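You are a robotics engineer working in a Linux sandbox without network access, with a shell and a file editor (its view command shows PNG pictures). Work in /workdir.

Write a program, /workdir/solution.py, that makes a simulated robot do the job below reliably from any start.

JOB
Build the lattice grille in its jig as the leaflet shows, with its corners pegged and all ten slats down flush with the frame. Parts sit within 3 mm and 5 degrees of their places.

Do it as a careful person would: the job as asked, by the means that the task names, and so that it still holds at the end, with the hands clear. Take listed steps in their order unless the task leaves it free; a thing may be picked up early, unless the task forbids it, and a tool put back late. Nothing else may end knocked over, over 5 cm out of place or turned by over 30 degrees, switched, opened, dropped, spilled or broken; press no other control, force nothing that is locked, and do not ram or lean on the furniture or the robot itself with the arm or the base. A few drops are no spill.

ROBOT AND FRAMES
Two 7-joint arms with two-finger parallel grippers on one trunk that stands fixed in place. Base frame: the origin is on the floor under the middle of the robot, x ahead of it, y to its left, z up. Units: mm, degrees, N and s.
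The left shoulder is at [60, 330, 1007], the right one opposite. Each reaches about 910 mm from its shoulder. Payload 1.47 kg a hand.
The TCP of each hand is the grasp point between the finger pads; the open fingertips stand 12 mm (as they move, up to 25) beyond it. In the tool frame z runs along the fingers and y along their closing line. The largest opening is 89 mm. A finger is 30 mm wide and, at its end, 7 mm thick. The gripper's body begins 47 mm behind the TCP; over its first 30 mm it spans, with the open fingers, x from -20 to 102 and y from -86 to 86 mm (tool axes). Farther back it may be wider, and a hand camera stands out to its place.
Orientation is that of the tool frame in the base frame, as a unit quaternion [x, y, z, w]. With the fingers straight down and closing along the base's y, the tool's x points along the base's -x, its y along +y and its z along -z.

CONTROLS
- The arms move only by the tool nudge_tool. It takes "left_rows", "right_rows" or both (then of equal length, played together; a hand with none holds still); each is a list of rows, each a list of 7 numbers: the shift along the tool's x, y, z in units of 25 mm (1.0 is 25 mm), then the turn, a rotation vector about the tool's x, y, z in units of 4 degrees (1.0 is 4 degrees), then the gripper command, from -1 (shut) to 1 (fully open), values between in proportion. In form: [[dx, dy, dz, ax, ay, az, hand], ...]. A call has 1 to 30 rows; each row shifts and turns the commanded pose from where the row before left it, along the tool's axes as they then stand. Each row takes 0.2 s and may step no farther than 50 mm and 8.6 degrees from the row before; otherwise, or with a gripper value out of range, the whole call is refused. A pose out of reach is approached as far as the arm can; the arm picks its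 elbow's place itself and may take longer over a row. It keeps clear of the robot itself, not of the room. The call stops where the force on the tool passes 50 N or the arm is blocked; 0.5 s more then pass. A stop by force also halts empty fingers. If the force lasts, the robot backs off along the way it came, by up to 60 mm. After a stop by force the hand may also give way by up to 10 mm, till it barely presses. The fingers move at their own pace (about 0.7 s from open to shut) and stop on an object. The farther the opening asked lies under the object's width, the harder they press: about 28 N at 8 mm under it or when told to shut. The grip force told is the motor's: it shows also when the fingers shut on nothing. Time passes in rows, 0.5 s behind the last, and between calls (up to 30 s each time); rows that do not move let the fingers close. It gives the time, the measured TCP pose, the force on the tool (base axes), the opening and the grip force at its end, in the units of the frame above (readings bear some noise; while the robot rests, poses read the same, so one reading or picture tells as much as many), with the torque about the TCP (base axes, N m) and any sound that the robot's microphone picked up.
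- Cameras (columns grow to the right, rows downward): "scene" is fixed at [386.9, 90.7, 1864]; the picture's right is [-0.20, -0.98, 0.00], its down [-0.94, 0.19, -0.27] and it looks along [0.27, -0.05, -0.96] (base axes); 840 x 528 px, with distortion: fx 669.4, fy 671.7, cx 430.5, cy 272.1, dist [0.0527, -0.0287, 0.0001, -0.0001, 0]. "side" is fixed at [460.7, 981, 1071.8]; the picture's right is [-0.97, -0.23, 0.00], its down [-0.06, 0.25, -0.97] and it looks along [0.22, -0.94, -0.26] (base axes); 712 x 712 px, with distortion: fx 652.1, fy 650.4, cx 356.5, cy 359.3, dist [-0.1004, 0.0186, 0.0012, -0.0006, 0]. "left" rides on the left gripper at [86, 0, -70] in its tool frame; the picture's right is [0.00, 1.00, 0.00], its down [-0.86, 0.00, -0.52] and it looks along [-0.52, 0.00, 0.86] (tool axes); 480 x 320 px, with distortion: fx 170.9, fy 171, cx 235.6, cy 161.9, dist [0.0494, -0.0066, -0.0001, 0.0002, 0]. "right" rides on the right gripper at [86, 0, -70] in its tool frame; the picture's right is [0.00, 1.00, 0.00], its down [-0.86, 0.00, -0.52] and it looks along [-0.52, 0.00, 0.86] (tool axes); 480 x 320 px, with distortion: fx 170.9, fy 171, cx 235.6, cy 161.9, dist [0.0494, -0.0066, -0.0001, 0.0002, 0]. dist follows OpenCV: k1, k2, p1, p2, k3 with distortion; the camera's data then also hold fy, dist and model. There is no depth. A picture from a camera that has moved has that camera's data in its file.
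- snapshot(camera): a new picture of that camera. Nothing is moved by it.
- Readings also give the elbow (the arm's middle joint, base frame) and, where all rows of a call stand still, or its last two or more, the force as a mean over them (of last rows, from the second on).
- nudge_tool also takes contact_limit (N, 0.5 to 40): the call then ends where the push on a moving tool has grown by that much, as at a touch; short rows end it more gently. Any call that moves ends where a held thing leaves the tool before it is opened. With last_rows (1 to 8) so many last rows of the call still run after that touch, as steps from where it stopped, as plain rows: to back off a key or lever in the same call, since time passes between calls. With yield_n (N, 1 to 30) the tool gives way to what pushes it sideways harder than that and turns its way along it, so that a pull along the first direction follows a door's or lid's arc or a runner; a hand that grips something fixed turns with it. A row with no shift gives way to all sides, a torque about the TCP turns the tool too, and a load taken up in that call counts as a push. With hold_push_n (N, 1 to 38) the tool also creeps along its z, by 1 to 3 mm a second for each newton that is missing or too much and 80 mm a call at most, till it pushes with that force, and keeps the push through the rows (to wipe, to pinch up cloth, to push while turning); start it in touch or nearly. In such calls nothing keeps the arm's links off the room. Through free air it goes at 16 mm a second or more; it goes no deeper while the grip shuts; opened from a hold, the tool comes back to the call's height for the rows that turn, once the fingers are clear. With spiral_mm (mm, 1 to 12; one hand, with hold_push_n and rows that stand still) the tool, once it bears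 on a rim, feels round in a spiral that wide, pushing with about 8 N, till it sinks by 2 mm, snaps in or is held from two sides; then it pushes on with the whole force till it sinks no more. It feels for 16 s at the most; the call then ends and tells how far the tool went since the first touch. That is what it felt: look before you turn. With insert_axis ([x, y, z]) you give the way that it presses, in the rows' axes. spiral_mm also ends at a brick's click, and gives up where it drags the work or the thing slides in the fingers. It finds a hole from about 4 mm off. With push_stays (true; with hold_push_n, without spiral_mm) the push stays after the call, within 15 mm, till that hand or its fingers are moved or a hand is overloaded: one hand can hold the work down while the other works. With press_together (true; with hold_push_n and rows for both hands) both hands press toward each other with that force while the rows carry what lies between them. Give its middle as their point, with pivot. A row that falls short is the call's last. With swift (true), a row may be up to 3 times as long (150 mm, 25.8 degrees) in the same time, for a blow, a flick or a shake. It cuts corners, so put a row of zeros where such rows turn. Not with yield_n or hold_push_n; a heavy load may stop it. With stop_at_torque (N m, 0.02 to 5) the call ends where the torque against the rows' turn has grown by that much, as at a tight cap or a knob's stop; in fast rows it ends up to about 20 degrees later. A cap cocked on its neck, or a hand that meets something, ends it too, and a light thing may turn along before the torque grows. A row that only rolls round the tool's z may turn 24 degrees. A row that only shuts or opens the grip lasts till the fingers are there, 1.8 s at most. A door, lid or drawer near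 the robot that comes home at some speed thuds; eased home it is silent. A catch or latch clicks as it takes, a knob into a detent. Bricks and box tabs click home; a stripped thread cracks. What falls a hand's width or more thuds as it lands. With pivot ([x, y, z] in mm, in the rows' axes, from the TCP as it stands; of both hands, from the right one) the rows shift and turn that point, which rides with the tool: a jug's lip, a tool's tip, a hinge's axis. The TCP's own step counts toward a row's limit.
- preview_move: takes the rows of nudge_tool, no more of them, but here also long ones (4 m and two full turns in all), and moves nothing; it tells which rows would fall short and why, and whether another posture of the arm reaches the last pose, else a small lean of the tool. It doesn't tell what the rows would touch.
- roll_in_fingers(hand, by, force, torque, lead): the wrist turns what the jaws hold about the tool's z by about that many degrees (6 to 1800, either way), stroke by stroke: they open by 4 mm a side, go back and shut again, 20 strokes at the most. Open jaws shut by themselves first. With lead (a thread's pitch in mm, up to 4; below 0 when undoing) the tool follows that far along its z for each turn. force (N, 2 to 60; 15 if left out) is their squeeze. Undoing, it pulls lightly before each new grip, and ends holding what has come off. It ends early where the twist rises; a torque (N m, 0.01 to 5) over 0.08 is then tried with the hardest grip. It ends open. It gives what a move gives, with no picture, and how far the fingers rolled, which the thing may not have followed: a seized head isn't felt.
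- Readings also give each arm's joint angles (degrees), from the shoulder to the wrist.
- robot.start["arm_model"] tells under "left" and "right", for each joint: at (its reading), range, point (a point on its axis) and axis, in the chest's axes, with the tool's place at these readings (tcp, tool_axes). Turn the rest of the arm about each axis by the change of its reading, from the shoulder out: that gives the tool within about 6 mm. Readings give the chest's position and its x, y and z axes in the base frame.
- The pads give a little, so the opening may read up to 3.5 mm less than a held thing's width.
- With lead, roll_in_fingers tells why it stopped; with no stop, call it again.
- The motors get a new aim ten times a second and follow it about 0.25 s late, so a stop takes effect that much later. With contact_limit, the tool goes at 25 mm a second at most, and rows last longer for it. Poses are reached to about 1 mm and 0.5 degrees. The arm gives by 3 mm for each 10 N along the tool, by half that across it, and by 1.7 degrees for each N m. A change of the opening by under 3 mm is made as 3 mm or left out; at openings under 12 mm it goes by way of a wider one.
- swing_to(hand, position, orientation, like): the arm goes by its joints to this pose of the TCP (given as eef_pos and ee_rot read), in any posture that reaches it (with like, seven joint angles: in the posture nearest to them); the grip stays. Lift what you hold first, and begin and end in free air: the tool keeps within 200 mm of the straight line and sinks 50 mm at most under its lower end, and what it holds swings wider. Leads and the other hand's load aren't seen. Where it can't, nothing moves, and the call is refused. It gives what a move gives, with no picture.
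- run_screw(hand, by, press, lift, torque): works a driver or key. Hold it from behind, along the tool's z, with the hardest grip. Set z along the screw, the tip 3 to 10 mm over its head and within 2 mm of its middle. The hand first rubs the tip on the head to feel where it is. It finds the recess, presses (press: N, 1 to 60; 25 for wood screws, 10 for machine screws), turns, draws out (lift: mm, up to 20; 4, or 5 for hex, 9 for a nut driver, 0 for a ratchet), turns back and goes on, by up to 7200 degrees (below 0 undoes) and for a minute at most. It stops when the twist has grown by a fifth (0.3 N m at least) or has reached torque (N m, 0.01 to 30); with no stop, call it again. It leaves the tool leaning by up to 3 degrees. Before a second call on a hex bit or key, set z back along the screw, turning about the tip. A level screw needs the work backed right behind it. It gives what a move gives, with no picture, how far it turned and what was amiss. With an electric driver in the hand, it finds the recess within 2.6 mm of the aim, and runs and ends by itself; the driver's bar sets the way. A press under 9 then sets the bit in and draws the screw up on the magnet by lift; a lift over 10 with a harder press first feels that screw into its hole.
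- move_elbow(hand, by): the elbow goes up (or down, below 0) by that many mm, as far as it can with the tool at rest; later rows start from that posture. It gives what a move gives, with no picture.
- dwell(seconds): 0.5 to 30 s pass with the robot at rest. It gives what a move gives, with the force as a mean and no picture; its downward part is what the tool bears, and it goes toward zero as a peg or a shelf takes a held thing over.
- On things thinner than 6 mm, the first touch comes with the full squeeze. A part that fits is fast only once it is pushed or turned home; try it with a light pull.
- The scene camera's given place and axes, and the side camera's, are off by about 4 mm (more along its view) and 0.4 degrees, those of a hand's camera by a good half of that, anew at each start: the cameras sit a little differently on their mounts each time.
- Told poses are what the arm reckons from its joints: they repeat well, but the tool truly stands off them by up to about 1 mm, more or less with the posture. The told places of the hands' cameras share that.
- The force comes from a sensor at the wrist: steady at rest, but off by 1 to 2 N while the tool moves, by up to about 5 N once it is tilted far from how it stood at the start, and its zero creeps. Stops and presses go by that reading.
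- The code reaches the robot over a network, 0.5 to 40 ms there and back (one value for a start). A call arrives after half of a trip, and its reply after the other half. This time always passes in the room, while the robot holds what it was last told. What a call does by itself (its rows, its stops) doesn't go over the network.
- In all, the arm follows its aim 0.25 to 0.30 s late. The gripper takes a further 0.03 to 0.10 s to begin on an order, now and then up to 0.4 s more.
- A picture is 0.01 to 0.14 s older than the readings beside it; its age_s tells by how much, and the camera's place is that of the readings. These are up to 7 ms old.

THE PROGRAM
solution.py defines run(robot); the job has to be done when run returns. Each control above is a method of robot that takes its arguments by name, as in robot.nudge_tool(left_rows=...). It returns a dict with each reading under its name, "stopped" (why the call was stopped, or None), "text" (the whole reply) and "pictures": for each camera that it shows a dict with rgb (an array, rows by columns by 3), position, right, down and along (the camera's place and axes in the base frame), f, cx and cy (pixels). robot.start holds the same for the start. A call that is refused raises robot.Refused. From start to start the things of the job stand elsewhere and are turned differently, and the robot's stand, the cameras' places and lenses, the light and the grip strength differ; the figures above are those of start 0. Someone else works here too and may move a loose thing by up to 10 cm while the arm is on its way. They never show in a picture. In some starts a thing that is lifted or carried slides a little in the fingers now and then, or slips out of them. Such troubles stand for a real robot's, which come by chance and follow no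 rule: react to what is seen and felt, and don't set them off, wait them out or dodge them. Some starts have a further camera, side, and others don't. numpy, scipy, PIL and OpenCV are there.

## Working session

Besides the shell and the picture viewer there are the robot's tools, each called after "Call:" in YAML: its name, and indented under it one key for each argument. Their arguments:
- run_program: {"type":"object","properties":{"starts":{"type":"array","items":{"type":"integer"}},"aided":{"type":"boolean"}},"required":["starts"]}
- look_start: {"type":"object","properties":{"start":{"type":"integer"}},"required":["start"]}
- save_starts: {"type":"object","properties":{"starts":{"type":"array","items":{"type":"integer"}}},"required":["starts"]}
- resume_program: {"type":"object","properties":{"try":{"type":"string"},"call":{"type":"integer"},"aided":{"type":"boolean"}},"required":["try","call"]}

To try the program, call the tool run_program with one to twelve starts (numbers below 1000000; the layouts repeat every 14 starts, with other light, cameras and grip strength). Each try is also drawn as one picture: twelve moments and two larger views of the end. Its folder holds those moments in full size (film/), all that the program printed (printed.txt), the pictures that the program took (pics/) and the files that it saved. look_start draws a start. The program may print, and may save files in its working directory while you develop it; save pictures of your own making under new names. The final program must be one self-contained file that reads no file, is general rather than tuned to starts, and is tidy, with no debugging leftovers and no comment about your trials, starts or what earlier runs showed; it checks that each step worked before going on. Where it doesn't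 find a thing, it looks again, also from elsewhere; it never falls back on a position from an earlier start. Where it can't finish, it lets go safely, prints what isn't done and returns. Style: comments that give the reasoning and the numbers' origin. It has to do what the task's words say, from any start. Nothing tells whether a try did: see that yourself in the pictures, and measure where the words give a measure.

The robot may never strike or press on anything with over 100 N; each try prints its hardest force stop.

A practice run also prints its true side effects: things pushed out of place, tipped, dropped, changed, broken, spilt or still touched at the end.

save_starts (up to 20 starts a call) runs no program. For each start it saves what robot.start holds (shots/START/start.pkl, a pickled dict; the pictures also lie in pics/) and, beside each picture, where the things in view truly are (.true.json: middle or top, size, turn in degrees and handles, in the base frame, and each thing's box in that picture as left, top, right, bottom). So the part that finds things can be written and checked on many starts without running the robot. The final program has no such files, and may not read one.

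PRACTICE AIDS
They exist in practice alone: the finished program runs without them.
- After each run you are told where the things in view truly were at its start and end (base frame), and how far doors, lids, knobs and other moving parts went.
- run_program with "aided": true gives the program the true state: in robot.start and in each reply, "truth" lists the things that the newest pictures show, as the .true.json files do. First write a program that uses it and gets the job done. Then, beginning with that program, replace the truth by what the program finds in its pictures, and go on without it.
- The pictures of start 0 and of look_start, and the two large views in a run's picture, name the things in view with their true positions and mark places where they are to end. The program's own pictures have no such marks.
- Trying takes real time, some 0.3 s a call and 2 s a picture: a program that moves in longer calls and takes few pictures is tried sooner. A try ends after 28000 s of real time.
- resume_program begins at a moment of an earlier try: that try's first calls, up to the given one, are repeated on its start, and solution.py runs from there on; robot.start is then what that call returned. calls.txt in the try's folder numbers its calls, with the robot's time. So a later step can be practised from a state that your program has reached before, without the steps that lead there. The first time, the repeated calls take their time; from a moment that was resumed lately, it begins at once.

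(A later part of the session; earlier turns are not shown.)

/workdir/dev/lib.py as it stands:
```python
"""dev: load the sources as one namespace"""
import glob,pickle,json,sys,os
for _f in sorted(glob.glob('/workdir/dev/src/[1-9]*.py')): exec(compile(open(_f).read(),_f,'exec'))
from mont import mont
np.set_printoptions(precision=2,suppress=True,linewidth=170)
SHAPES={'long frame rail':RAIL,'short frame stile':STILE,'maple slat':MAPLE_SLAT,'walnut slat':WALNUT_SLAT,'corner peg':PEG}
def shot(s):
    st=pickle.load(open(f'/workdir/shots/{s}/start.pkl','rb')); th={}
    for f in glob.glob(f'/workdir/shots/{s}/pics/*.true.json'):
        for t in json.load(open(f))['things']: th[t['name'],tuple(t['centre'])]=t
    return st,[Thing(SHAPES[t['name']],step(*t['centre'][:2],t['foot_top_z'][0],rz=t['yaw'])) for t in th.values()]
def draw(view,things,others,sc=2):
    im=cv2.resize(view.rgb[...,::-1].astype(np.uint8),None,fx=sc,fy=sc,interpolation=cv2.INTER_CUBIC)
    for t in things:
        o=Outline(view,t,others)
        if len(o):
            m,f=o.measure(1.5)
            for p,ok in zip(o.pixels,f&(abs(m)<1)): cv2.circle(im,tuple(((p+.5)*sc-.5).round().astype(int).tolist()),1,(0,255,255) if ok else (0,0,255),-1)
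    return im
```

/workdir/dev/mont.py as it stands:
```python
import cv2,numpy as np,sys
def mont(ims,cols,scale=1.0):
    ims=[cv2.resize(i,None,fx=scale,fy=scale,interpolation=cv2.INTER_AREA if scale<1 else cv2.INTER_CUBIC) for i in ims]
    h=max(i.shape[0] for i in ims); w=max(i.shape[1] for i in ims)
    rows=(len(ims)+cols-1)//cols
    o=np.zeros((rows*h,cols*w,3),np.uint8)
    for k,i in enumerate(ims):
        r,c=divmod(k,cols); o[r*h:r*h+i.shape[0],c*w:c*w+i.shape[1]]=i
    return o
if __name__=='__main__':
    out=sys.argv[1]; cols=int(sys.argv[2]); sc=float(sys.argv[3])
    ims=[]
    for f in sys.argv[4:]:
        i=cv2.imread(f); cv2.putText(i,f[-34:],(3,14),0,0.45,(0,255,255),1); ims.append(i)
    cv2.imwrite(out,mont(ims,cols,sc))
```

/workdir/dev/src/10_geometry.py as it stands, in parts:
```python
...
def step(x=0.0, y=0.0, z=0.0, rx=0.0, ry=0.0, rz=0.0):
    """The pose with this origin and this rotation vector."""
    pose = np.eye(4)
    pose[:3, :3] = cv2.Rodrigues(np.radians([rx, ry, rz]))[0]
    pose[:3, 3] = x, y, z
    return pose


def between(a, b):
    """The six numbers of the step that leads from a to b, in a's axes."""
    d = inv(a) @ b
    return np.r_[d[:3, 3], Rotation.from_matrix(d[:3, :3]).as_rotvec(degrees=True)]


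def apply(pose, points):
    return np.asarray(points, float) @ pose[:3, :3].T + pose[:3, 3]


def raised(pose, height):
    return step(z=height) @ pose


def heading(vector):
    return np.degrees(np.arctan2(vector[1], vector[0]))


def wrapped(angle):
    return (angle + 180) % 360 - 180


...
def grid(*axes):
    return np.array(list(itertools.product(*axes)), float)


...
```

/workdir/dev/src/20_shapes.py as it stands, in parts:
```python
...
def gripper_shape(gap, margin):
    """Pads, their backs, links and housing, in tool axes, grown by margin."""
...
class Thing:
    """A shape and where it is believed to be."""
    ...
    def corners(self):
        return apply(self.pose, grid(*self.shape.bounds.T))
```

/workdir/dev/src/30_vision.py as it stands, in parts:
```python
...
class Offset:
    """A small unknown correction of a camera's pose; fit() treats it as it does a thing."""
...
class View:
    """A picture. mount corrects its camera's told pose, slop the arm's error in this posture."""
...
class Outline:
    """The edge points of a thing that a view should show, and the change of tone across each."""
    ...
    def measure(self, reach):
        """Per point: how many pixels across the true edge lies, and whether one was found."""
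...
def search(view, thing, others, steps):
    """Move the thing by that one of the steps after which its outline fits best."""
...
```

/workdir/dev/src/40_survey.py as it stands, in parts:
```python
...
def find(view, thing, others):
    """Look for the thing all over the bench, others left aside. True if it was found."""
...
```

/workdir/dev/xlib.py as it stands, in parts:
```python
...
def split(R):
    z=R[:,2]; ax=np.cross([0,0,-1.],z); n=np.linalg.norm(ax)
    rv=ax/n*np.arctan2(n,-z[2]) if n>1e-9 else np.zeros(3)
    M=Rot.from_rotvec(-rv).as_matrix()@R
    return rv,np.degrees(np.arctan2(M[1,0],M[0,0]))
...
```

View /workdir/dev/out/a.png

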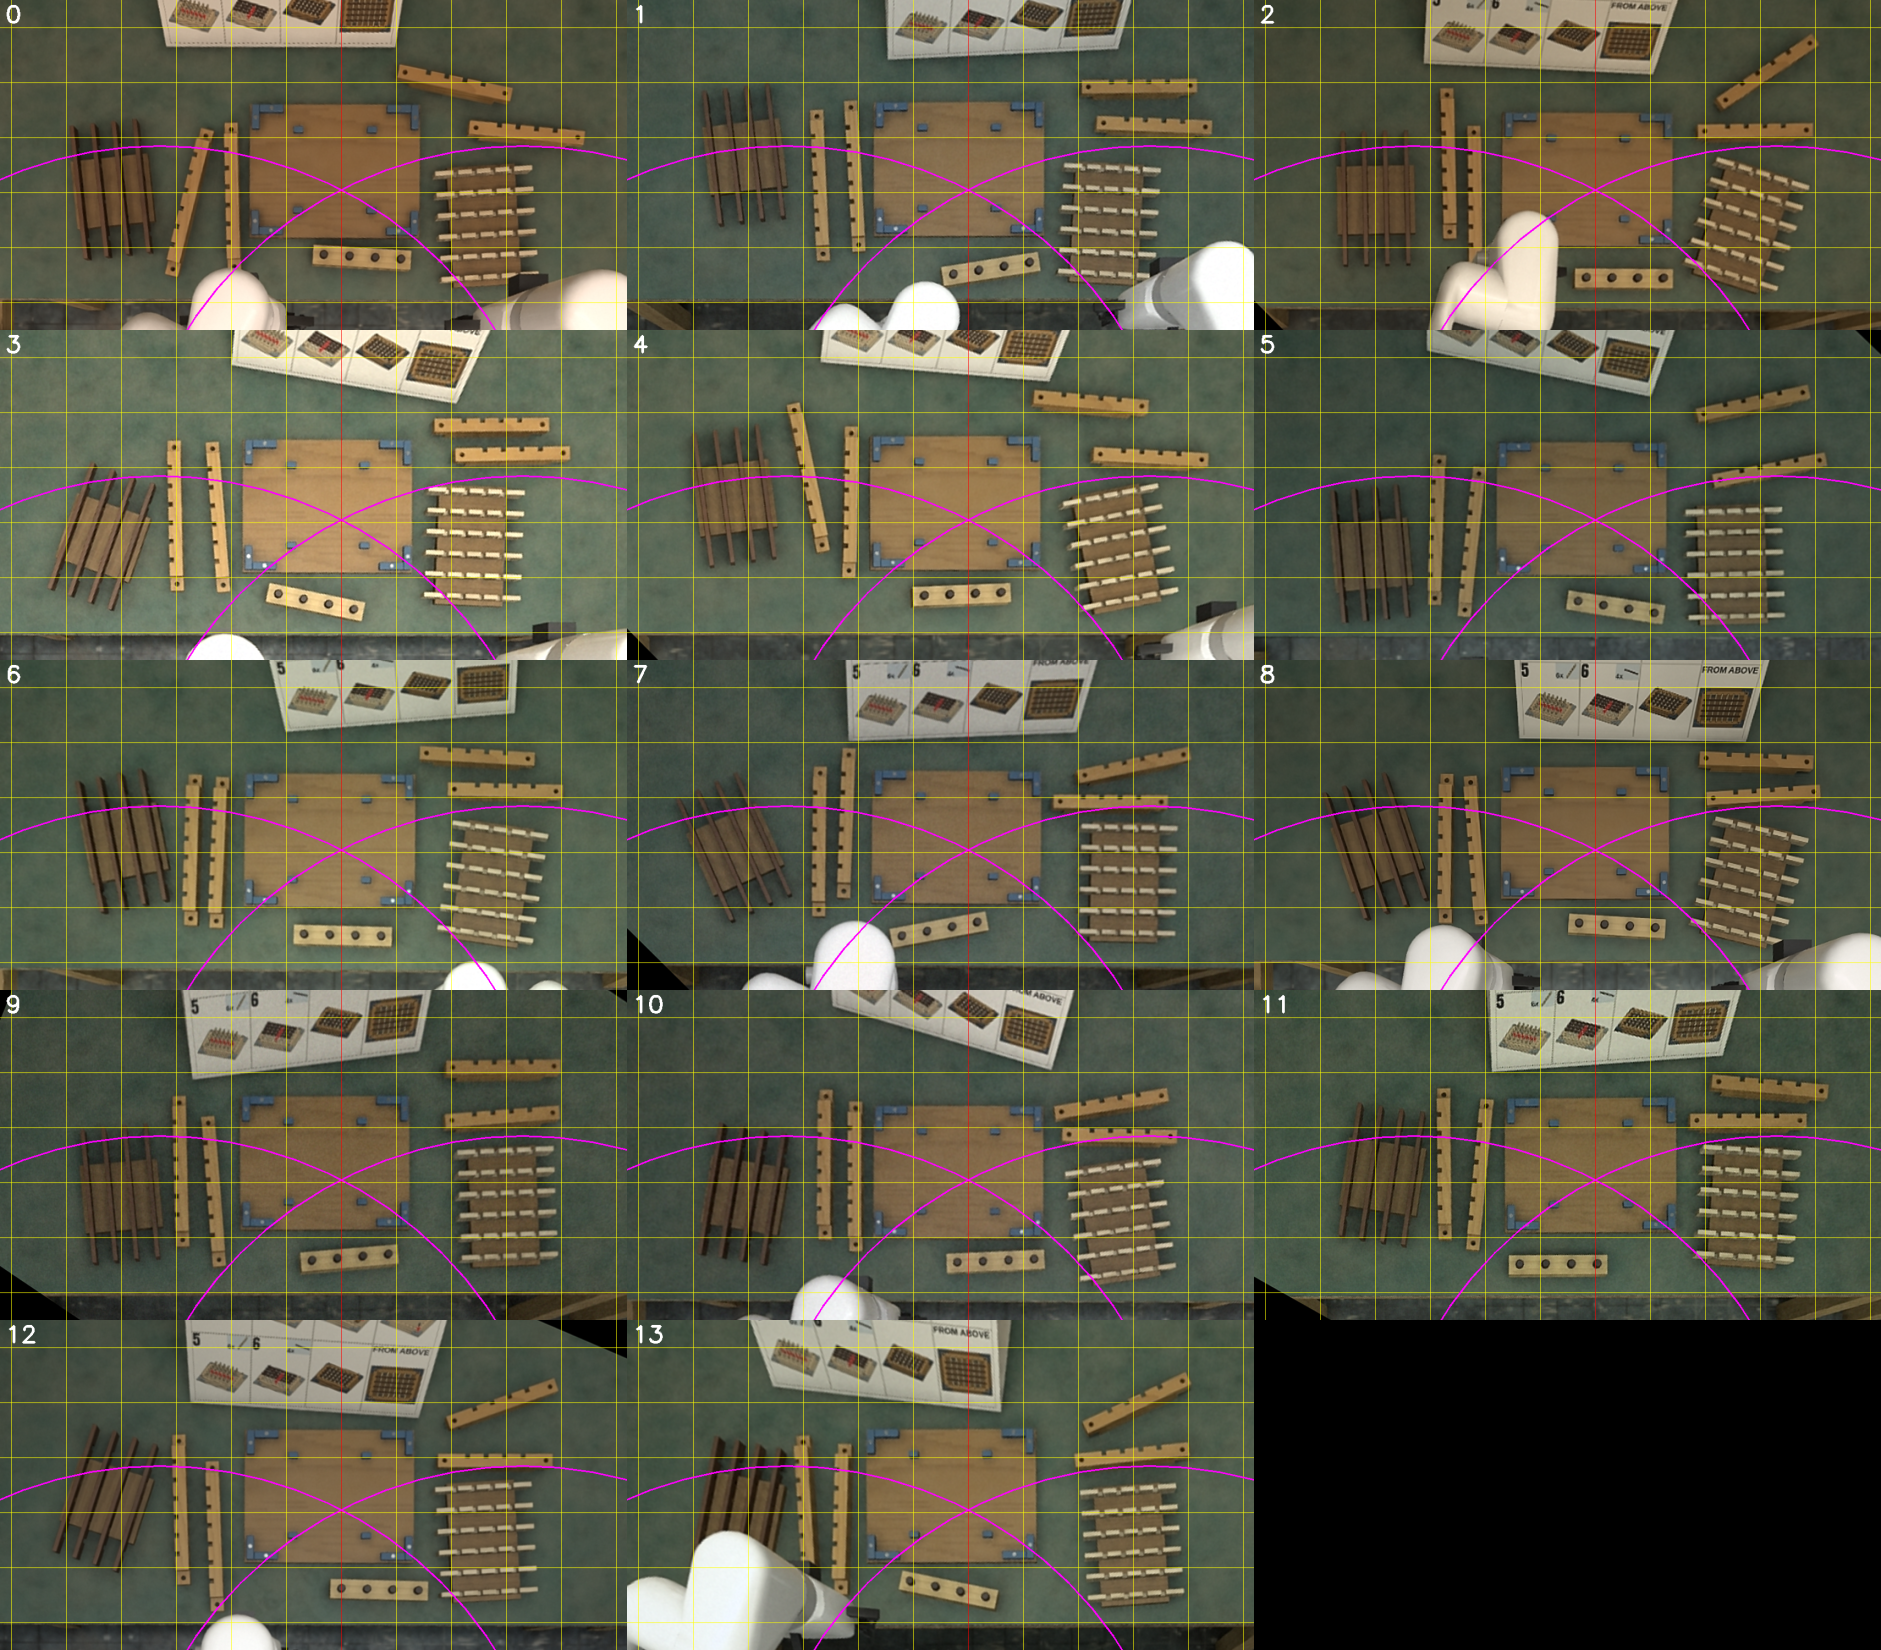

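View /workdir/shots/1/pics/000_side.png

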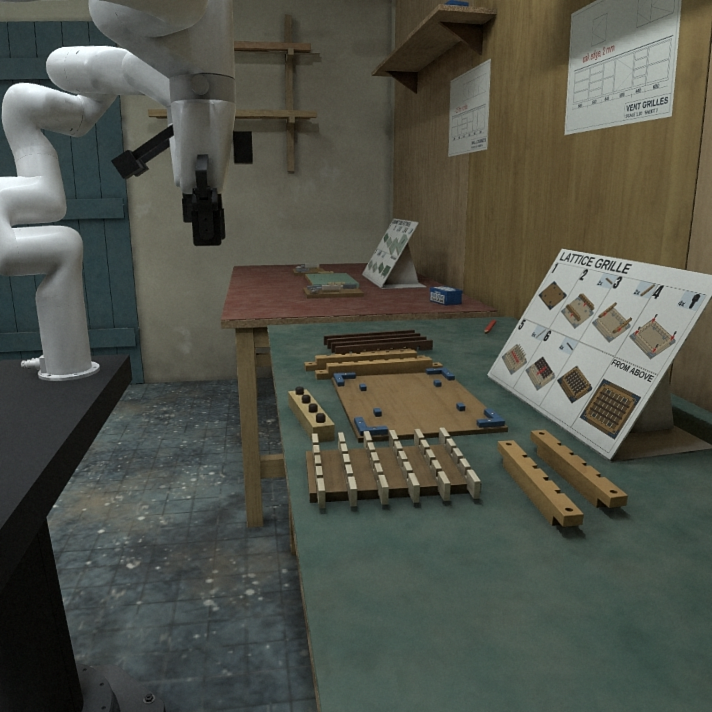

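```bash
cd /workdir/dev; cat > src/50_arm.py <<'E'

# ---------------------------------------------------------------------------
# An arm
# ---------------------------------------------------------------------------

# Link lengths, from robot.start["arm_model"].
UPPER_ARM, FOREARM, FOREARM_KINK, WRIST_OFFSET, HAND = 297.7, 351.2, 12.75, 76.0, 247.0
MOST_STRETCH = UPPER_ARM + FOREARM - 4
LEAST_BEND = 14.0     # degrees; a straighter wrist flips over
MOST_TWIST = 150.0    # degrees; the last joint ends at 175
OPEN = 89.0
TRAVEL_Z = BENCH_Z + 75      # the peg heads in the frame are the highest things, at 49
DOWN = step(rx=180)          # fingers down, camera toward +x


class Arm:
    """An arm with its gripper and camera."""

    def __init__(self, robot, name):
        self.robot, self.name, self.side = robot, name, 1 if name == "left" else -1
        self.shoulder = np.array([60, 330 * self.side, 1007])
        self.read(robot.start)
        self.aim, self.opening = self.pose, self.gap
        self.mount = Offset()
        self.load, self.hold = None, None     # what it holds, and that thing's pose in the tool

    def read(self, reply):
        self.pose = step(*reply[self.name + "_eef_pos"])
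        self.pose[:3, :3] = Rotation.from_quat(reply[self.name + "_ee_rot"]).as_matrix()
        self.gap = reply[self.name + "_finger_gap"]
        self.force = np.array(reply[self.name + "_wrist_force"])

    def can_reach(self, poses):
        """Whether the arm gets to these tool poses with elbow and wrist still bent."""
        x, y, z, tcp = np.moveaxis(poses[..., :3, :], -1, 0)
        out = tcp - HAND * z - self.shoulder
        along = dot(out, z)
        across = np.hypot(dot(out, x), dot(out, y)) - WRIST_OFFSET
        stretch = np.hypot(along, across)
        cosine = (stretch ** 2 + FOREARM ** 2 - UPPER_ARM ** 2) / (2 * FOREARM * stretch)
        bend = np.degrees(np.arctan2(across, along) - np.arccos(np.clip(cosine, -1, 1)))
        twist = np.degrees(np.arctan2(dot(out, y), dot(out, x)))
        return ((stretch < MOST_STRETCH) & (bend - FOREARM_KINK > LEAST_BEND)
                & (abs(twist) < MOST_TWIST))

    def bearing(self, point):
        return heading(point - self.shoulder)

    def leaning(self, point, lean, twist=0.0):
        """The tool at point, fingers leaning away from the shoulder, camera twisted from there."""
        return step(*point, rz=self.bearing(point)) @ step(ry=-lean) @ step(rz=twist) @ DOWN

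    def swing(self, start, end):
        """Poses from start to end that turn about the upright, so that a load stays level."""
        turn = inv(start[:3, :3].T) @ end[:3, :3].T
        turn = heading((turn[0, 0] + turn[1, 1], turn[0, 1] - turn[1, 0]))
        # Of the two ways round, take the one on which the camera doesn't pass the shoulder.
        a, b = (self.bearing(p[:3, 3]) + wrapped(heading(p[:3, 0]) - self.bearing(p[:3, 3]))
                for p in (start, end))
        turn = b - a + wrapped(turn - (b - a))
        rest = between(step(rz=turn) @ start, end)[3:]
        shift = end[:3, 3] - start[:3, 3]
        count = int(max(norm(shift) / 40, (abs(turn) + norm(rest)) / 8)) + 1
        # Where the straight way is out of reach, bow it back or up.
        bows = grid(np.arange(0, -200, -5), [0], np.arange(0, 200, 5))
        bows = bows[norm(bows, axis=1).argsort()]
        for share in np.arange(1, count + 1) / count:
            pose = step(rz=share * turn) @ start @ step(0, 0, 0, *share * rest)
            point = start[:3, 3] + share * shift
            trials = np.tile(pose, (len(bows), 1, 1))
            trials[:, :3, 3] = apply(step(*point, rz=self.bearing(point)), bows)
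            yield trials[self.can_reach(trials).argmax()]

    def move(self, *poses, stride=45.0, **options):
        """Go through the poses, by at most stride mm a row. False if something stopped it."""
        rows = []
        for pose in poses:
            way = between(self.aim, pose)
            count = int(max(norm(way[:3]) / stride, norm(way[3:]) / 8.3)) + 1
            for left in range(count, 0, -1):
                part = between(self.aim, pose) / left
                rows.append([*(part / [25, 25, 25, 4, 4, 4]).tolist(),
                             float(min(2 * self.opening / OPEN - 1, 1))])
                self.aim = self.aim @ step(*part)
        for first in range(0, len(rows), 30):
            reply = self.robot.nudge_tool(**{self.name + "_rows": rows[first:first + 30]}, **options)
            self.read(reply)
            if reply["stopped"]:
                break
        # Rows count from the commanded pose, which a stop sets to where the tool is.
        if reply["stopped"] or norm(between(self.aim, self.pose)) > 5:
            self.aim = self.pose
        if self.load:
            self.load.pose = self.pose @ self.hold
        return not reply["stopped"]

    def grip(self, opening):
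        self.opening = opening
        self.move(self.aim)

    def high(self, pose):
        """The pose, raised until fingers and load pass over everything on the bench."""
        points = grid((-16, 16), (-self.opening / 2 - 7, self.opening / 2 + 7), [26])
        if self.load:
            points = np.vstack([points, Thing(self.load.shape, self.hold).corners()])
        return raised(pose, max(0, TRAVEL_Z - apply(pose, points)[:, 2].min()))

    def travel(self, pose):
        """Up, across and down to the pose."""
        if norm(between(self.aim, pose)) < 0.01:
            return True
        up = self.high(self.aim)
        return self.move(*self.swing(self.aim, up), *self.swing(up, self.high(pose)), pose)

E
cat > src/70_job.py <<'E'

# ---------------------------------------------------------------------------
# The job
# ---------------------------------------------------------------------------

SLOP = np.array([0.4, 0.4, 0.4, 0.08, 0.08, 0.08])   # a told camera pose against the true one


class Trouble(Exception):
    """A step didn't work."""


class Job:
    def __init__(self, robot):
        self.robot = robot
        self.arms = [Arm(robot, "left"), Arm(robot, "right")]
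        self.scene_mount = Offset()
        self.bench, self.jig = Thing(BENCH, step(z=BENCH_Z)), Thing(JIG, step(z=BENCH_Z))
        self.world = [self.bench, self.jig]

    def look(self, arm=None):
        """A new view by this arm's camera, or else by the scene camera."""
        camera, mount = (arm.name, arm.mount) if arm else ("scene", self.scene_mount)
        view = View(self.robot.snapshot(camera=camera)["pictures"][camera], mount)
        view.screens = [Thing(gripper_shape(each.gap, 2), each.pose) for each in self.arms]
        return view

    def park(self, arm):
        """Beside the robot and short of the bench, where the arm hides nothing."""
        arm.travel(arm.leaning(np.array([420, 560 * arm.side, 1000]), 0))

    def calibrate(self):
        """Find the jig, and with it how each camera really sits."""
        for arm in self.arms:
            self.park(arm)
        scene = self.look()
        if not find(scene, self.jig, [self.bench]):
            raise Trouble("the jig is not in sight")
        self.jig.pose = self.jig.pose @ step(rz=180 * (self.jig.pose[0, 0] < 0))
        as_seen, views = self.jig.pose, []
        slack = {self.jig: [20, 20, 2, 0, 0, 2]}
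        for arm in self.arms:
            # A mount's error turns with the hand, while the jig stays: that tells them apart.
            for x, z, lean, twist in ((-70, 150, 0, 125), (-20, 100, 18, 60), (0, 130, 30, 0),
                                      (-20, 90, 12, -60), (-60, 90, 0, -125)):
                arm.travel(arm.leaning(self.jig.at(x, 50 * arm.side, z), lean, twist * arm.side))
                views.append(self.look(arm))
                copy = Thing(JIG, self.jig.pose)
                search(views[-1], copy, [self.bench],
                       grid(row(31, 2), row(31, 2), row(3, 3), [0], [0], row(3, 0.8)))
                fit(views[-1:], [copy], [self.bench], {copy: [5, 5, 5, 0.3, 0.3, 1]})
                if len(views) == 1:
                    self.jig.pose = step(*copy.pose[:2, 3], BENCH_Z, rz=heading(copy.pose[:, 0]))
                slack[views[-1].slop] = SLOP
            slack[arm.mount] = [3, 3, 3, 0.3, 0.3, 0.3]
            self.park(arm)
        fit(views, [self.jig], self.world, slack, (7, 4, 2.5, 1.5, 1.5))
        note('jig', between(np.eye(4), self.jig.pose), [between(np.eye(4), a.mount.pose) for a in self.arms])  #DEV
        for v in views: note('  ', between(np.eye(4), v.slop.pose), show(v, [self.jig], self.world))  #DEV
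        # Shift the scene camera until it sees the jig where the hands found it.
        self.scene_mount.pose = inv(scene.told) @ self.jig.pose @ inv(as_seen) @ scene.told
        return scene

E
cat > devkit.py <<'E'
# ---- dev only ----
import pickle as _pk, os as _os, time as _tm
np.set_printoptions(precision=2, suppress=True, linewidth=200)
class Spy:
    now = None
    def __init__(s, robot):
        s.r = robot; s.start = robot.start; s.Refused = robot.Refused; s.log = [('start', {}, robot.start)]; s.last = dict(robot.start); Spy.now = s
    def __getattr__(s, n):
        def call(**k):
            r = getattr(s.r, n)(**k); s.log.append((n, k, r)); s.last.update(r)
            if r.get('stopped'): note('   STOP', r['stopped'][:90])
            return r
        return call
    def save(s): _pk.dump(s.log, open('log.pkl', 'wb'))
def note(*a): print('[%d]' % (len(Spy.now.log) - 1 if Spy.now else 0), *a, flush=True)
def truth(thing):
    c = thing.at(0, 0, thing.shape.size[2] / 2); T = [t for t in Spy.now.last.get('truth', []) if thing.shape.name in t['name']]
    if not T: return ''
    t = min(T, key=lambda t: norm(t['centre'] - c)); return 'true%s y%d t%d' % (t['centre'] - c, t['yaw'], t['tilt'])
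def show(view, things, others, tag=''):
    im = cv2.resize(view.rgb[..., ::-1].astype(np.uint8), None, fx=2, fy=2, interpolation=cv2.INTER_CUBIC); out = []
    for t in things:
        o = Outline(view, t, others)
        if len(o):
            m, f = o.measure(1.5); ok = f & (abs(m) < 1)
            for p, k in zip(o.pixels, ok): cv2.circle(im, tuple(((p + .5) * 2 - .5).round().astype(int).tolist()), 1, (0, 255, 255) if k else (0, 0, 255), -1)
            out.append('%d/%.2f/%.2f' % (len(o), ok.mean(), np.median(abs(m[f])) if f.any() else 9))
        else: out.append('-')
    _os.makedirs('seen', exist_ok=True); show.n = getattr(show, 'n', 0) + 1
    cv2.imwrite('seen/%03d%s.jpg' % (show.n, tag), im); return '#%d %s' % (show.n, out[0])
def six(p): return between(np.eye(4), p)
E
cat > build.py <<'E'
"""build.py [experiment.py] | final"""
import glob,sys,re
src=''.join(open(f).read() for f in sorted(glob.glob('/workdir/dev/src/[1-9]*.py')))
if sys.argv[1:]==['final']:
    src=''.join(l for l in src.splitlines(True) if '#DEV' not in l).rstrip()+'\n'
else:
    src+=open('/workdir/dev/devkit.py').read()
    for f in sys.argv[1:]: src+=open(f).read()
    src+='''
_run = run
def run(robot):
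    spy = Spy(robot)
    try: _run(spy)
    finally: spy.save(); note('cpu %.0f' % _tm.process_time(), 'time', spy.last['time'])
'''
compile(src,'s','exec'); open('/workdir/solution.py','w').write(src); print(len(src.splitlines()),'lines')
E
cat > e5.py <<'E'
def run(robot):
    job=Job(robot); job.calibrate()
    arm=job.arms[0]; base=arm.leaning(job.jig.at(30,70,50),20,20)
    arm.travel(base); rng=np.random.default_rng(0); R=[]
    for k in range(14):
        d=rng.uniform(-3,3,3); 
        p=step(*d)@base@(step(0,0,0,*rng.uniform(-1,1,3)) if k>7 else np.eye(4))
        arm.move(p); v=job.look(arm)
        fit([v],[job.jig],job.world,{v.slop:[2,2,2,.03,.03,.03]},(3,1.5,1.5))
        if k==0: M=inv(arm.aim)@v.pose; M2=inv(arm.aim)@v.told
        R.append(np.r_[between(arm.aim,arm.pose),between(arm.aim,v.told@inv(M2)),between(arm.aim,v.pose@inv(M))]); note(R[-1])
    note(np.std(R,0)); note(show(v,[job.jig],job.world))
E
python build.py e5.py
```

```text
781 lines
```

Call:
run_program:
  starts: [0]
  aided: true

```text
start 0: the program ran to its end; ended at 78 s after 54 calls; force stops 0; side effects: none; picture: runs/006_start0/film.png
truly, at the start (base frame, mm): long frame rail middle [684.0, 205.0, 754.0], turned 2.0 degrees; short frame stile middle [800.0, -324.0, 754.0], turned -95.0 degrees; long frame rail middle [676.0, 285.0, 754.0], turned -14.0 degrees; short frame stile middle [888.0, -194.0, 754.0], turned -102.0 degrees; maple slat middle [541.0, -259.0, 758.0], turned -86.0 degrees; maple slat middle [579.0, -256.0, 758.0], turned -86.0 degrees; maple slat middle [617.0, -254.0, 758.0], turned -86.0 degrees; maple slat middle [655.0, -251.0, 758.0], turned -86.0 degrees; maple slat middle [692.0, -248.0, 758.0], turned -86.0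 degrees; maple slat middle [730.0, -246.0, 758.0], turned -86.0 degrees; walnut slat middle [689.0, 482.0, 758.0], turned 6.0 degrees; walnut slat middle [694.0, 444.0, 758.0], turned 6.0 degrees; walnut slat middle [698.0, 406.0, 758.0], turned 6.0 degrees; walnut slat middle [702.0, 369.0, 758.0], turned 6.0 degrees; corner peg middle [578.0, 40.0, 761.0], turned -93.0 degrees; corner peg middle [576.0, -6.0, 761.0], turned -93.0 degrees
truly, at the end (base frame, mm): long frame rail middle [684.0, 205.0, 754.0], turned 2.0 degrees; short frame stile middle [800.0, -324.0, 754.0], turned -95.0 degrees; long frame rail middle [676.0, 285.0, 754.0], turned -14.0 degrees; short frame stile middle [888.0, -194.0, 754.0], turned -102.0 degrees; maple slat middle [541.0, -259.0, 758.0], turned -86.0 degrees; maple slat middle [579.0, -256.0, 758.0], turned -86.0 degrees; maple slat middle [617.0, -254.0, 758.0], turned -86.0 degrees; maple slat middle [655.0, -251.0, 758.0], turned -86.0 degrees; maple slat middle [692.0, -248.0, 758.0], turned -86.0 degrees; maple slat middle [730.0, -246.0, 758.0], turned -86.0 degrees; walnut slat middle [689.0, 482.0, 758.0], turned 6.0 degrees; walnut slat middle [694.0, 444.0, 758.0], turned 6.0 degrees; walnut slat middle [698.0, 406.0, 758.0], turned 6.0 degrees; walnut slat middle [702.0, 369.0, 758.0], turned 6.0 degrees; corner peg middle [578.0, 40.0, 761.0], turned -93.0 degrees; corner peg middle [576.0, -6.0, 761.0], turned -93.0 degrees
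  0.     0.04] [array([ 0.24, -0.21, -2.02, -0.04,  0.07,  0.12]), array([ 1.53,  2.75,  0.54,  0.03, -0.06, -0.22])]
[25]    [ 0.15  0.04  0.06 -0.01 -0.    0.04] #1 544/0.95/0.11
[25]    [-0.63 -0.49 -0.1   0.02 -0.02  0.03] #2 461/0.96/0.12
[25]    [ 0.28  0.06 -0.21  0.04  0.01  0.03] #3 381/0.98/0.10
[25]    [-0.09  0.01 -0.2   0.04 -0.04 -0.01] #4 299/0.99/0.08
[25]    [ 0.29  0.38  0.42 -0.09  0.05 -0.09] #5 316/0.97/0.14
[25]    [ 0.    0.17 -0.54 -0.04  0.03 -0.04] #6 535/0.94/0.20
[25]    [ 0.44 -0.13  1.   -0.03  0.05  0.02] #7 454/0.95/0.19
[25]    [-0.03 -0.1  -0.6   0.05 -0.02  0.01] #8 386/0.98/0.16
[25]    [ 0.34  0.54 -0.52  0.02  0.02  0.01] #9 283/0.98/0.15
[25]    [-0.73 -0.44  0.68  0.01 -0.07 -0.02] #10 343/0.96/0.25
[28] [-1.11  0.05 -0.48 -0.06  0.01  0.15  0.    0.   -0.    0.    0.   -0.   -0.    0.    0.    0.   -0.    0.  ]
[30] [-0.87  0.46  0.11 -0.06  0.01  0.15  0.14  0.66  0.26 -0.01 -0.01 -0.    0.44  0.72  0.23 -0.01  0.    0.  ]
[32] [-0.4   0.61 -0.15 -0.08  0.    0.27  0.66  0.86  0.13  0.02 -0.01 -0.01  1.02  0.87 -0.1   0.02  0.01 -0.01]
[34] [-0.92  0.43 -0.4  -0.08  0.    0.27  0.23  0.54  0.21 -0.   -0.01  0.02  0.32  0.47  0.14 -0.01 -0.    0.02]
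[36] [-0.9   0.29  0.08  0.05  0.01  0.17  0.28  0.53  0.48  0.02 -0.03 -0.01  0.48  0.65  0.15  0.02 -0.02 -0.02]
[38] [-0.46 -0.25 -0.61 -0.06  0.01  0.15  0.23 -0.09 -0.14  0.02  0.01 -0.04  0.68 -0.2  -0.05  0.02  0.02 -0.04]
[40] [-0.41  0.25  0.02  0.05  0.01  0.17  0.29  0.51  0.2   0.01  0.01 -0.01  0.51  0.42  0.34  0.01  0.01 -0.01]
[42] [-0.64  0.94 -0.07 -0.06  0.01  0.15  0.44  0.71  0.35 -0.   -0.03 -0.01  0.92  0.97 -0.08 -0.   -0.01 -0.02]
[44] [-0.5   0.11 -0.02 -0.03 -0.13  0.15  0.56  0.41  0.22  0.   -0.2  -0.02  0.48  0.75  0.15 -0.01 -0.2   0.  ]
[46] [-1.35  1.12 -0.16  0.11 -0.01  0.29 -0.21  1.27  0.39  0.17  0.04  0.08 -0.04  1.18  0.59  0.17  0.04  0.09]
[48] [-1.18  0.47  0.35  0.19 -0.22  0.03 -0.17  0.48  0.91  0.22 -0.25 -0.19  0.17  0.82  0.35  0.23 -0.23 -0.16]
[50] [-1.47 -0.11  0.14  0.05  0.09  0.14 -0.3   0.07  0.3   0.05  0.16 -0.02 -0.29  1.58  0.48  0.05  0.15 -0.  ]
[52] [-1.38 -0.13  0.64  0.1   0.    0.32 -0.36  0.26  0.59  0.16 -0.07  0.03 -0.41  0.73  0.9   0.16 -0.06  0.04]
[54] [-0.84  0.49 -0.05 -0.28 -0.1   0.26  0.19  0.88  0.06 -0.16 -0.14  0.09  0.38  0.43  0.46 -0.16 -0.13  0.09]
[54] [0.36 0.38 0.31 0.11 0.07 0.07 0.3  0.36 0.25 0.09 0.1  0.06 0.4  0.43 0.28 0.09 0.09 0.06]
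[54] #11 281/0.94/0.13
[54] cpu 5 time 78.1
```

```bash
cd /workdir/dev; head -3 ../runs/006_start0/printed.txt | cut -c1-200; cat > t4.py <<'E'
from lib import *
L=pickle.load(open('/workdir/runs/006_start0/log.pkl','rb'))
R=[np.array(l.split('] [')[1].strip(']\n').split(),float) for l in open('/workdir/runs/006_start0/printed.txt') if l.count('.')==18][:14]
N=[(k,r) for n,k,r in L if n=='nudge_tool'][-14:]
for (k,r),e in zip(N,R):
    print(np.array(k['left_rows'][0][:6])*[25,25,25,4,4,4],'| told',e[6:9]-np.mean(R,0)[6:9],'true',e[12:15]-np.mean(R,0)[12:15],r['left_joint angles'])
E
python t4.py
```

```text
[25] jig [734.83  20.2  739.85  -0.     0.     0.04] [array([ 0.24, -0.21, -2.02, -0.04,  0.07,  0.12]), array([ 1.53,  2.75,  0.54,  0.03, -0.06, -0.22])]
[25]    [ 0.15  0.04  0.06 -0.01 -0.    0.04] #1 544/0.95/0.11
[25]    [-0.63 -0.49 -0.1   0.02 -0.02  0.03] #2 461/0.96/0.12Traceback (most recent call last):
  File "/workdir/dev/t4.py", line 3, in <module>
    R=[np.array(l.split('] [')[1].strip(']\n').split(),float) for l in open('/workdir/runs/006_start0/printed.txt') if l.count('.')==18][:14]
       ~~~~~~~~^^^^^^^^^^^^^^^^^^^^^^^^^^^^^^^^^^^^^^^^^^^^^^
ValueError: could not convert string to float: 'array(['
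```

```bash
cd /workdir/dev; sed -i "s/if l.count('.')==18/if l.count('.')==18 and 'jig' not in l/" t4.py; python t4.py
```

```text
[-0.16  1.05  3.01  0.   -0.    0.  ] | told [-0.14 -0.51 -0.28] true [-0.33 -0.67 -0.25] [-1.6, 59.4, 31.5, 70.6, -39.9, 39.3, 40.1]
[-1.71 -2.63 -6.48  0.   -0.    0.  ] | told [-0.    0.15 -0.02] true [ 0.11  0.05 -0.02] [-2.3, 58.1, 31.8, 72.4, -39.8, 39.1, 40.2]
[ 2.62  0.25  3.28  0.   -0.    0.  ] | told [ 0.52  0.35 -0.15] true [ 0.69  0.2  -0.35] [-1.8, 59.0, 31.6, 70.8, -39.6, 39.5, 39.8]
[ 0.84 -0.89  3.63  0.   -0.    0.  ] | told [ 0.09  0.03 -0.07] true [-0.01 -0.2  -0.11] [-1.7, 59.6, 31.5, 70.2, -39.6, 39.4, 39.6]
[ 0.78  5.17 -3.73  0.   -0.    0.  ] | told [0.14 0.02 0.2 ] true [ 0.15 -0.02 -0.1 ] [-1.2, 59.5, 31.5, 69.7, -39.4, 40.0, 39.8]
[-4.04 -5.08 -0.81  0.   -0.    0.  ] | told [ 0.09 -0.6  -0.42] true [ 0.35 -0.87 -0.3 ] [-2.2, 58.3, 31.5, 72.1, -39.6, 38.9, 40.1]
[-0.39  2.27  3.43  0.   -0.    0.  ] | told [ 0.15  0.   -0.08] true [ 0.18 -0.25  0.09] [-1.6, 59.0, 31.2, 71.3, -39.6, 39.0, 40.1]
[ 0.26 -1.04 -3.99  0.   -0.    0.  ] | told [0.3  0.2  0.07] true [ 0.59  0.3  -0.33] [-1.9, 58.3, 31.4, 71.9, -39.5, 39.1, 40.1]
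[ 3.4   1.96 -0.83  0.96  0.37  0.3 ] | told [ 0.42 -0.1  -0.06] true [ 0.15  0.08 -0.1 ] [-0.8, 58.7, 30.8, 70.3, -39.8, 40.3, 40.2]
[-1.28 -0.55  5.   -0.52 -0.32 -0.68] | told [-0.35  0.76  0.11] true [-0.37  0.51  0.34] [-0.8, 59.3, 30.7, 70.2, -39.6, 39.6, 40.6]
[ 0.53 -2.46 -5.21 -0.73  0.09  0.02] | told [-0.31 -0.03  0.63] true [-0.16  0.15  0.1 ] [-1.9, 58.5, 31.4, 71.4, -39.0, 39.4, 40.0]
[-0.59  2.89  3.65  1.07 -0.69  0.6 ] | told [-0.44 -0.44  0.02] true [-0.62  0.91  0.23] [-0.8, 59.2, 30.8, 69.8, -39.3, 40.6, 39.8]
[-2.06 -2.71 -3.49 -1.3   1.29 -1.13] | told [-0.5  -0.25  0.31] true [-0.74  0.06  0.65] [-2.2, 57.6, 30.9, 73.5, -39.5, 37.3, 41.3]
[ 0.52  3.81  2.88  1.12 -1.28 -0.01] | told [ 0.05  0.37 -0.22] true [ 0.05 -0.24  0.21] [-0.8, 59.1, 30.9, 70.0, -38.7, 40.5, 40.4]
```

```bash
cd /workdir/dev; cat >> devkit.py <<'E'
def preset(robot):
    job = Job(robot); job.jig.pose = step(734.83, 20.2, 739.85, rz=.04)
    job.arms[0].mount.pose = step(0.24, -0.21, -2.02, -0.04, 0.07, 0.12); job.arms[1].mount.pose = step(1.53, 2.75, 0.54, 0.03, -0.06, -0.22)
    return job
E
cat > e5.py <<'E'
def run(robot):
    job=preset(robot)
    arm=job.arms[0]; base=arm.leaning(job.jig.at(0,50,70),20,60)
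    arm.travel(base); rng=np.random.default_rng(0); M=[]
    def meas():
        v=job.look(arm)
        fit([v],[job.jig],job.world,{v.slop:[2,2,2,.03,.03,.03]},(3,1.5,1.5))
        if not M: M.extend([inv(arm.aim)@v.pose,inv(arm.aim)@v.told])
        return np.r_[(arm.pose-arm.aim)[:3,3],(v.told@inv(M[1])-arm.aim)[:3,3],(v.pose@inv(M[0])-arm.aim)[:3,3]]
    for k in range(2):
        arm.move(step(*rng.uniform(-3,3,3))@base); note('a',meas())
        for j in range(2): arm.read(robot.dwell(seconds=1)); note(' ',meas())
    for name,kw in ('fast',{}),('slow',dict(stride=.9)),('vslow',dict(stride=.3)),('guard',dict(stride=.9,contact_limit=5)):
        R=[]
        for k in range(8):
            p=step(*rng.uniform(-1,1,3))@base
            arm.move(raised(p,4),p,**kw); R.append(meas())
        note(name,np.mean(R,0),np.std(R,0))
    for k in range(8):
        arm.move(raised(arm.aim,-3),stride=1,contact_limit=5); note('d',meas())
E
python build.py e5.py
```

```text
793 lines
```

Call:
resume_program:
  try: "006_start0"
  call: 26

```text
start 0: the program ran to its end; ended at 195 s after 98 calls; force stops 0; side effects: none; picture: runs/007_start0/film.png
truly, at the start (base frame, mm): long frame rail middle [684.0, 205.0, 754.0], turned 2.0 degrees; short frame stile middle [800.0, -324.0, 754.0], turned -95.0 degrees; long frame rail middle [676.0, 285.0, 754.0], turned -14.0 degrees; short frame stile middle [888.0, -194.0, 754.0], turned -102.0 degrees; maple slat middle [541.0, -259.0, 758.0], turned -86.0 degrees; maple slat middle [579.0, -256.0, 758.0], turned -86.0 degrees; maple slat middle [617.0, -254.0, 758.0], turned -86.0 degrees; maple slat middle [655.0, -251.0, 758.0], turned -86.0 degrees; maple slat middle [692.0, -248.0, 758.0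], turned -86.0 degrees; maple slat middle [730.0, -246.0, 758.0], turned -86.0 degrees; walnut slat middle [689.0, 482.0, 758.0], turned 6.0 degrees; walnut slat middle [694.0, 444.0, 758.0], turned 6.0 degrees; walnut slat middle [698.0, 406.0, 758.0], turned 6.0 degrees; walnut slat middle [702.0, 369.0, 758.0], turned 6.0 degrees; corner peg middle [578.0, 40.0, 761.0], turned -93.0 degrees; corner peg middle [576.0, -6.0, 761.0], turned -93.0 degrees
truly, at the end (base frame, mm): long frame rail middle [684.0, 205.0, 754.0], turned 2.0 degrees; short frame stile middle [800.0, -324.0, 754.0], turned -95.0 degrees; long frame rail middle [676.0, 285.0, 754.0], turned -14.0 degrees; short frame stile middle [888.0, -194.0, 754.0], turned -102.0 degrees; maple slat middle [541.0, -259.0, 758.0], turned -86.0 degrees; maple slat middle [579.0, -256.0, 758.0], turned -86.0 degrees; maple slat middle [617.0, -254.0, 758.0], turned -86.0 degrees; maple slat middle [655.0, -251.0, 758.0], turned -86.0 degrees; maple slat middle [692.0, -248.0, 758.0], turned -86.0 degrees; maple slat middle [730.0, -246.0, 758.0], turned -86.0 degrees; walnut slat middle [689.0, 482.0, 758.0], turned 6.0 degrees; walnut slat middle [694.0, 444.0, 758.0], turned 6.0 degrees; walnut slat middle [698.0, 406.0, 758.0], turned 6.0 degrees; walnut slat middle [702.0, 369.0, 758.0], turned 6.0 degrees; corner peg middle [578.0, 40.0, 761.0], turned -93.0 degrees; corner peg middle [576.0, -6.0, 761.0], turned -93.0 degrees
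[3] a [ 0.78 -0.02 -0.5   0.    0.   -0.    0.   -0.    0.  ]
[5]   [ 0.78 -0.02 -0.2   0.02  0.08  0.21  0.18 -0.06  0.57]
[7]   [ 0.78 -0.02 -0.2   0.02  0.08  0.2   0.19 -0.04  0.58]
[9] a [ 0.21 -0.18 -0.53 -0.37 -0.08 -0.02 -0.19 -0.51  0.31]
[11]   [ 0.31  0.32 -0.13 -0.13  0.22  0.36 -0.08  0.23  0.71]
[13]   [ 0.31  0.32 -0.13 -0.12  0.32  0.36 -0.09  0.24  0.71]
[29] fast [ 0.32  0.01 -0.16 -0.16 -0.12  0.24 -0.15  0.09  0.58] [0.25 0.36 0.15 0.26 0.26 0.15 0.26 0.31 0.16]
[45] slow [ 1.73  0.11 -0.87  1.34 -0.06 -0.35  1.35  0.08  0.07] [0.88 0.26 0.32 0.98 0.24 0.35 0.94 0.27 0.3 ]
[66] vslow [ 1.63  0.73 -0.75  1.29  0.55 -0.26  1.25  0.7   0.08] [1.94 0.4  0.54 1.9  0.42 0.63 1.99 0.39 0.57]
[82] guard [ 1.43  1.28 -2.11  1.06  1.13 -1.63  0.95  1.21 -1.26] [0.69 0.34 0.58 0.61 0.3  0.55 0.66 0.28 0.52]
[84] d [ 2.16  0.94 -2.71  1.89  0.77 -2.44  1.98  1.95 -2.48]
[86] d [ 2.46  1.14 -2.11  2.03  0.68 -1.56  1.9   0.79 -0.91]
[88] d [ 2.16  1.04 -2.21  1.82  0.91 -1.78  1.66  0.92 -1.27]
[90] d [ 2.16  0.94 -2.41  1.95  0.98 -2.07  1.76  1.02 -1.59]
[92] d [ 2.36  1.14 -1.81  2.13  0.89 -1.57  1.79  0.94 -0.83]
[94] d [ 2.16  1.04 -2.21  1.91  0.91 -1.67  1.6   0.93 -1.11]
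[96] d [ 2.16  1.04 -1.71  1.81  0.97 -1.14  1.69  0.91 -0.51]
[98] d [ 1.96  0.84 -2.31  1.4   0.79 -1.66  1.46  0.84 -1.24]
[98] cpu 4 time 195.1
```

```bash
cd /workdir/dev; cat > t4.py <<'E'
from lib import *
L=pickle.load(open(f'/workdir/runs/{sys.argv[1]}/log.pkl','rb'))
def P(r):
    p=step(*r['left_eef_pos']); p[:3,:3]=Rotation.from_quat(r['left_ee_rot']).as_matrix(); return p
aim=P(L[0][2]); t=L[0][2]['time']
for i,(n,k,r) in enumerate(L):
    if n=='nudge_tool':
        a0=aim
        for w in k['left_rows']: aim=aim@step(*np.array(w[:6])*[25,25,25,4,4,4])
        print(i,len(k['left_rows']),(aim-a0)[:3,3],'err',(P(r)-aim)[:3,3],between(aim,P(r))[3:],'%.1f'%(r['time']-t)); t=r['time']
E
python t4.py 007_start0
```

```text
1 11 [-28.8  -19.3   19.95] err [ 0.8  -0.4   0.45] [ 0.01 -0.14  0.14] 2.7
2 1 [ 0.82 -1.38 -2.75] err [ 0.78 -0.02 -0.5 ] [ 0.11 -0.1   0.15] 0.8
8 1 [-3.72  3.26  5.23] err [ 0.21 -0.18 -0.53] [ 0.15 -0.2   0.14] 4.0
14 2 [ 3.11 -1.42 -2.39] err [ 0.29 -0.16 -0.24] [ 0.05 -0.24  0.13] 4.2
16 2 [ 0.66  0.17 -1.08] err [ 0.03 -0.63 -0.06] [-0.01 -0.15  0.25] 1.1
18 2 [-0.16 -1.56  1.45] err [ 0.09  0.23 -0.41] [ 0.11 -0.1   0.15] 1.0
20 2 [-1.36  1.66 -0.38] err [ 0.05  0.47 -0.03] [-0.01 -0.15  0.25] 1.1
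22 2 [ 0.25 -0.88 -1.03] err [ 0.51 -0.15 -0.31] [-0.01 -0.15  0.25] 1.0
24 2 [-0.35  0.5   1.24] err [ 0.76 -0.24 -0.04] [-0.01 -0.15  0.25] 1.1
26 2 [ 0.98 -0.57  0.7 ] err [0.57 0.03 0.06] [-0.01 -0.15  0.25] 1.0
28 2 [ 0.73  0.6  -0.69] err [ 0.24  0.53 -0.25] [-0.01 -0.15  0.25] 1.0
30 9 [-0.58 -0.59 -1.03] err [ 0.33  0.02 -0.32] [ 0.11 -0.1   0.15] 2.5
32 10 [0.07 0.27 0.35] err [ 0.96 -0.45 -0.97] [ 0.11 -0.1   0.15] 2.6
34 11 [-0.47  0.73  1.25] err [ 1.13  0.22 -0.72] [ 0.11 -0.1   0.15] 2.9
36 9 [-0.26 -0.64 -1.22] err [ 1.29  0.36 -0.59] [ 0.11 -0.1   0.15] 2.4
38 10 [ 0.47 -0.47  0.14] err [ 2.12 -0.08 -1.23] [ 0.05 -0.24  0.13] 2.6
40 11 [ 0.59 -0.22  0.46] err [ 2.42  0.35 -1.1 ] [ 0.11 -0.1   0.15] 2.9
42 11 [-1.61  1.21  0.33] err [ 3.14  0.33 -1.32] [ 0.11 -0.1   0.15] 2.8
44 8 [ 0.31  0.09 -1.46] err [ 2.43  0.15 -0.67] [ 0.11 -0.1   0.15] 2.3
46 30 [ 0.19 -1.45  1.07] err [ 4.13  1.   -0.64] [ 0.11 -0.1   0.15] 6.6
47 1 [ 0.   -0.   -0.29] err [ 4.13  0.8  -0.25] [ 0.11 -0.1   0.15] 0.8
49 26 [ 0.92  0.16 -0.8 ] err [ 3.71  0.44 -0.45] [ 0.11 -0.1   0.15] 5.8
51 28 [-0.78 -0.06  0.08] err [ 4.5   0.5  -0.63] [ 0.11 -0.1   0.15] 6.3
53 30 [0.35 0.2  1.73] err [ 5.44  1.3  -0.57] [ 0.11 -0.1   0.15] 6.8
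54 2 [ 0.    0.   -0.57] err [ 5.44  1.3  -0.89] [ 0.11 -0.1   0.15] 0.9
56 30 [-6.21 -0.03  3.12] err [ 5.56  1.53 -2.42] [ 0.26 -0.14 -0.05] 6.6
57 10 [ 0.01 -0.   -2.86] err [ 5.45  1.93 -2.66] [ 0.26 -0.14 -0.05] 2.6
59 30 [-0.19 -0.62  1.7 ] err [ 5.44  2.56 -2.36] [ 0.26 -0.14 -0.05] 6.6
60 2 [ 0.   -0.   -0.57] err [ 5.54  2.56 -1.58] [ 0.26 -0.14 -0.05] 1.0
62 25 [ 0.67  0.65 -0.85] err [ 5.87  2.51 -2.23] [ 0.26 -0.14 -0.05] 5.6
64 30 [-0.03 -0.67  1.28] err [ 5.6   2.38 -2.01] [ 0.26 -0.14 -0.05] 6.7
65 1 [ 0.   -0.   -0.29] err [ 5.6   2.38 -1.72] [ 0.26 -0.14 -0.05] 0.8
67 10 [ 1.05 -0.32 -0.47] err [ 5.75  2.69 -1.95] [ 0.26 -0.14 -0.05] 2.6
69 10 [-0.9   0.14  0.05] err [ 6.15  2.76 -2.1 ] [ 0.26 -0.14 -0.05] 2.6
71 10 [-0.17  0.41 -0.15] err [ 6.82  2.05 -2.95] [ 0.26 -0.14 -0.05] 2.7
73 10 [ 1.04 -1.24  0.04] err [ 6.38  2.18 -3.39] [ 0.26 -0.14 -0.05] 2.6
75 9 [-0.01  1.7  -1.43] err [ 6.99  3.08 -3.26] [ 0.26 -0.14 -0.05] 2.5
77 12 [-0.13  0.03  1.88] err [ 7.43  2.95 -3.45] [ 0.26 -0.14 -0.05] 3.0
79 10 [-1.43 -0.02 -0.14] err [ 7.75  2.67 -3.31] [ 0.26 -0.14 -0.05] 2.6
81 9 [ 1.35 -0.98 -1.31] err [ 7.7   2.36 -3.5 ] [ 0.26 -0.14 -0.05] 2.5
83 3 [ 0.01 -0.   -3.  ] err [ 7.6   2.26 -3.6 ] [ 0.26 -0.14 -0.05] 1.4
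85 3 [ 0.01 -0.   -3.  ] err [ 7.89  2.46 -3.  ] [ 0.26 -0.14 -0.05] 1.2
87 4 [ 0.01 -0.   -3.  ] err [ 7.58  2.37 -3.1 ] [ 0.26 -0.14 -0.05] 1.5
89 3 [ 0.01 -0.   -3.  ] err [ 7.58  2.27 -3.3 ] [ 0.26 -0.14 -0.05] 1.2
91 3 [ 0.01 -0.   -3.  ] err [ 7.77  2.48 -2.7 ] [ 0.26 -0.14 -0.05] 1.2
93 4 [ 0.01 -0.   -3.  ] err [ 7.56  2.38 -3.1 ] [ 0.26 -0.14 -0.05] 1.5
95 3 [ 0.01 -0.   -3.  ] err [ 7.55  2.38 -2.6 ] [ 0.26 -0.14 -0.05] 1.2
97 3 [ 0.01 -0.   -3.  ] err [ 7.35  2.19 -3.2 ] [ 0.26 -0.14 -0.05] 1.2
```

```bash
cd /workdir/dev; cat > e5.py <<'E'
def run(robot):
    job=preset(robot)
    arm=job.arms[0]
    for tw,lean in (60,20),(0,0):
        base=arm.leaning(job.jig.at(0,150,70),lean,tw)
        arm.travel(base)
        def test(name,seq,**kw):
            arm.read(robot.dwell(seconds=1)); p0=arm.pose
            rows=[[*(base[:3,:3].T@np.array(d)/25).tolist(),0,0,0,1] for d in seq]
            for k in range(8): robot.nudge_tool(left_rows=rows,**kw)
            arm.read(robot.dwell(seconds=1)); note(name,(arm.pose-p0)[:3,3])
        U=lambda s,n:[(0,0,s)]*n
        test('A',U(.8,5)+U(-.8,5)); test('B',U(4,1)+U(-.8,5)); test('C',U(4,1)+U(-1,4)); test('D',U(4,1)+U(-2,2))
        test('E',U(4,1)+U(-.5,8)); test('F',U(.8,5)+U(-4,1)); test('G',U(4,1)+U(-4,1)+U(0,4)); test('H',U(4,1)+U(-2,2),contact_limit=5); test('I',U(0,3))
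E
python build.py e5.py
```

```text
787 lines
```

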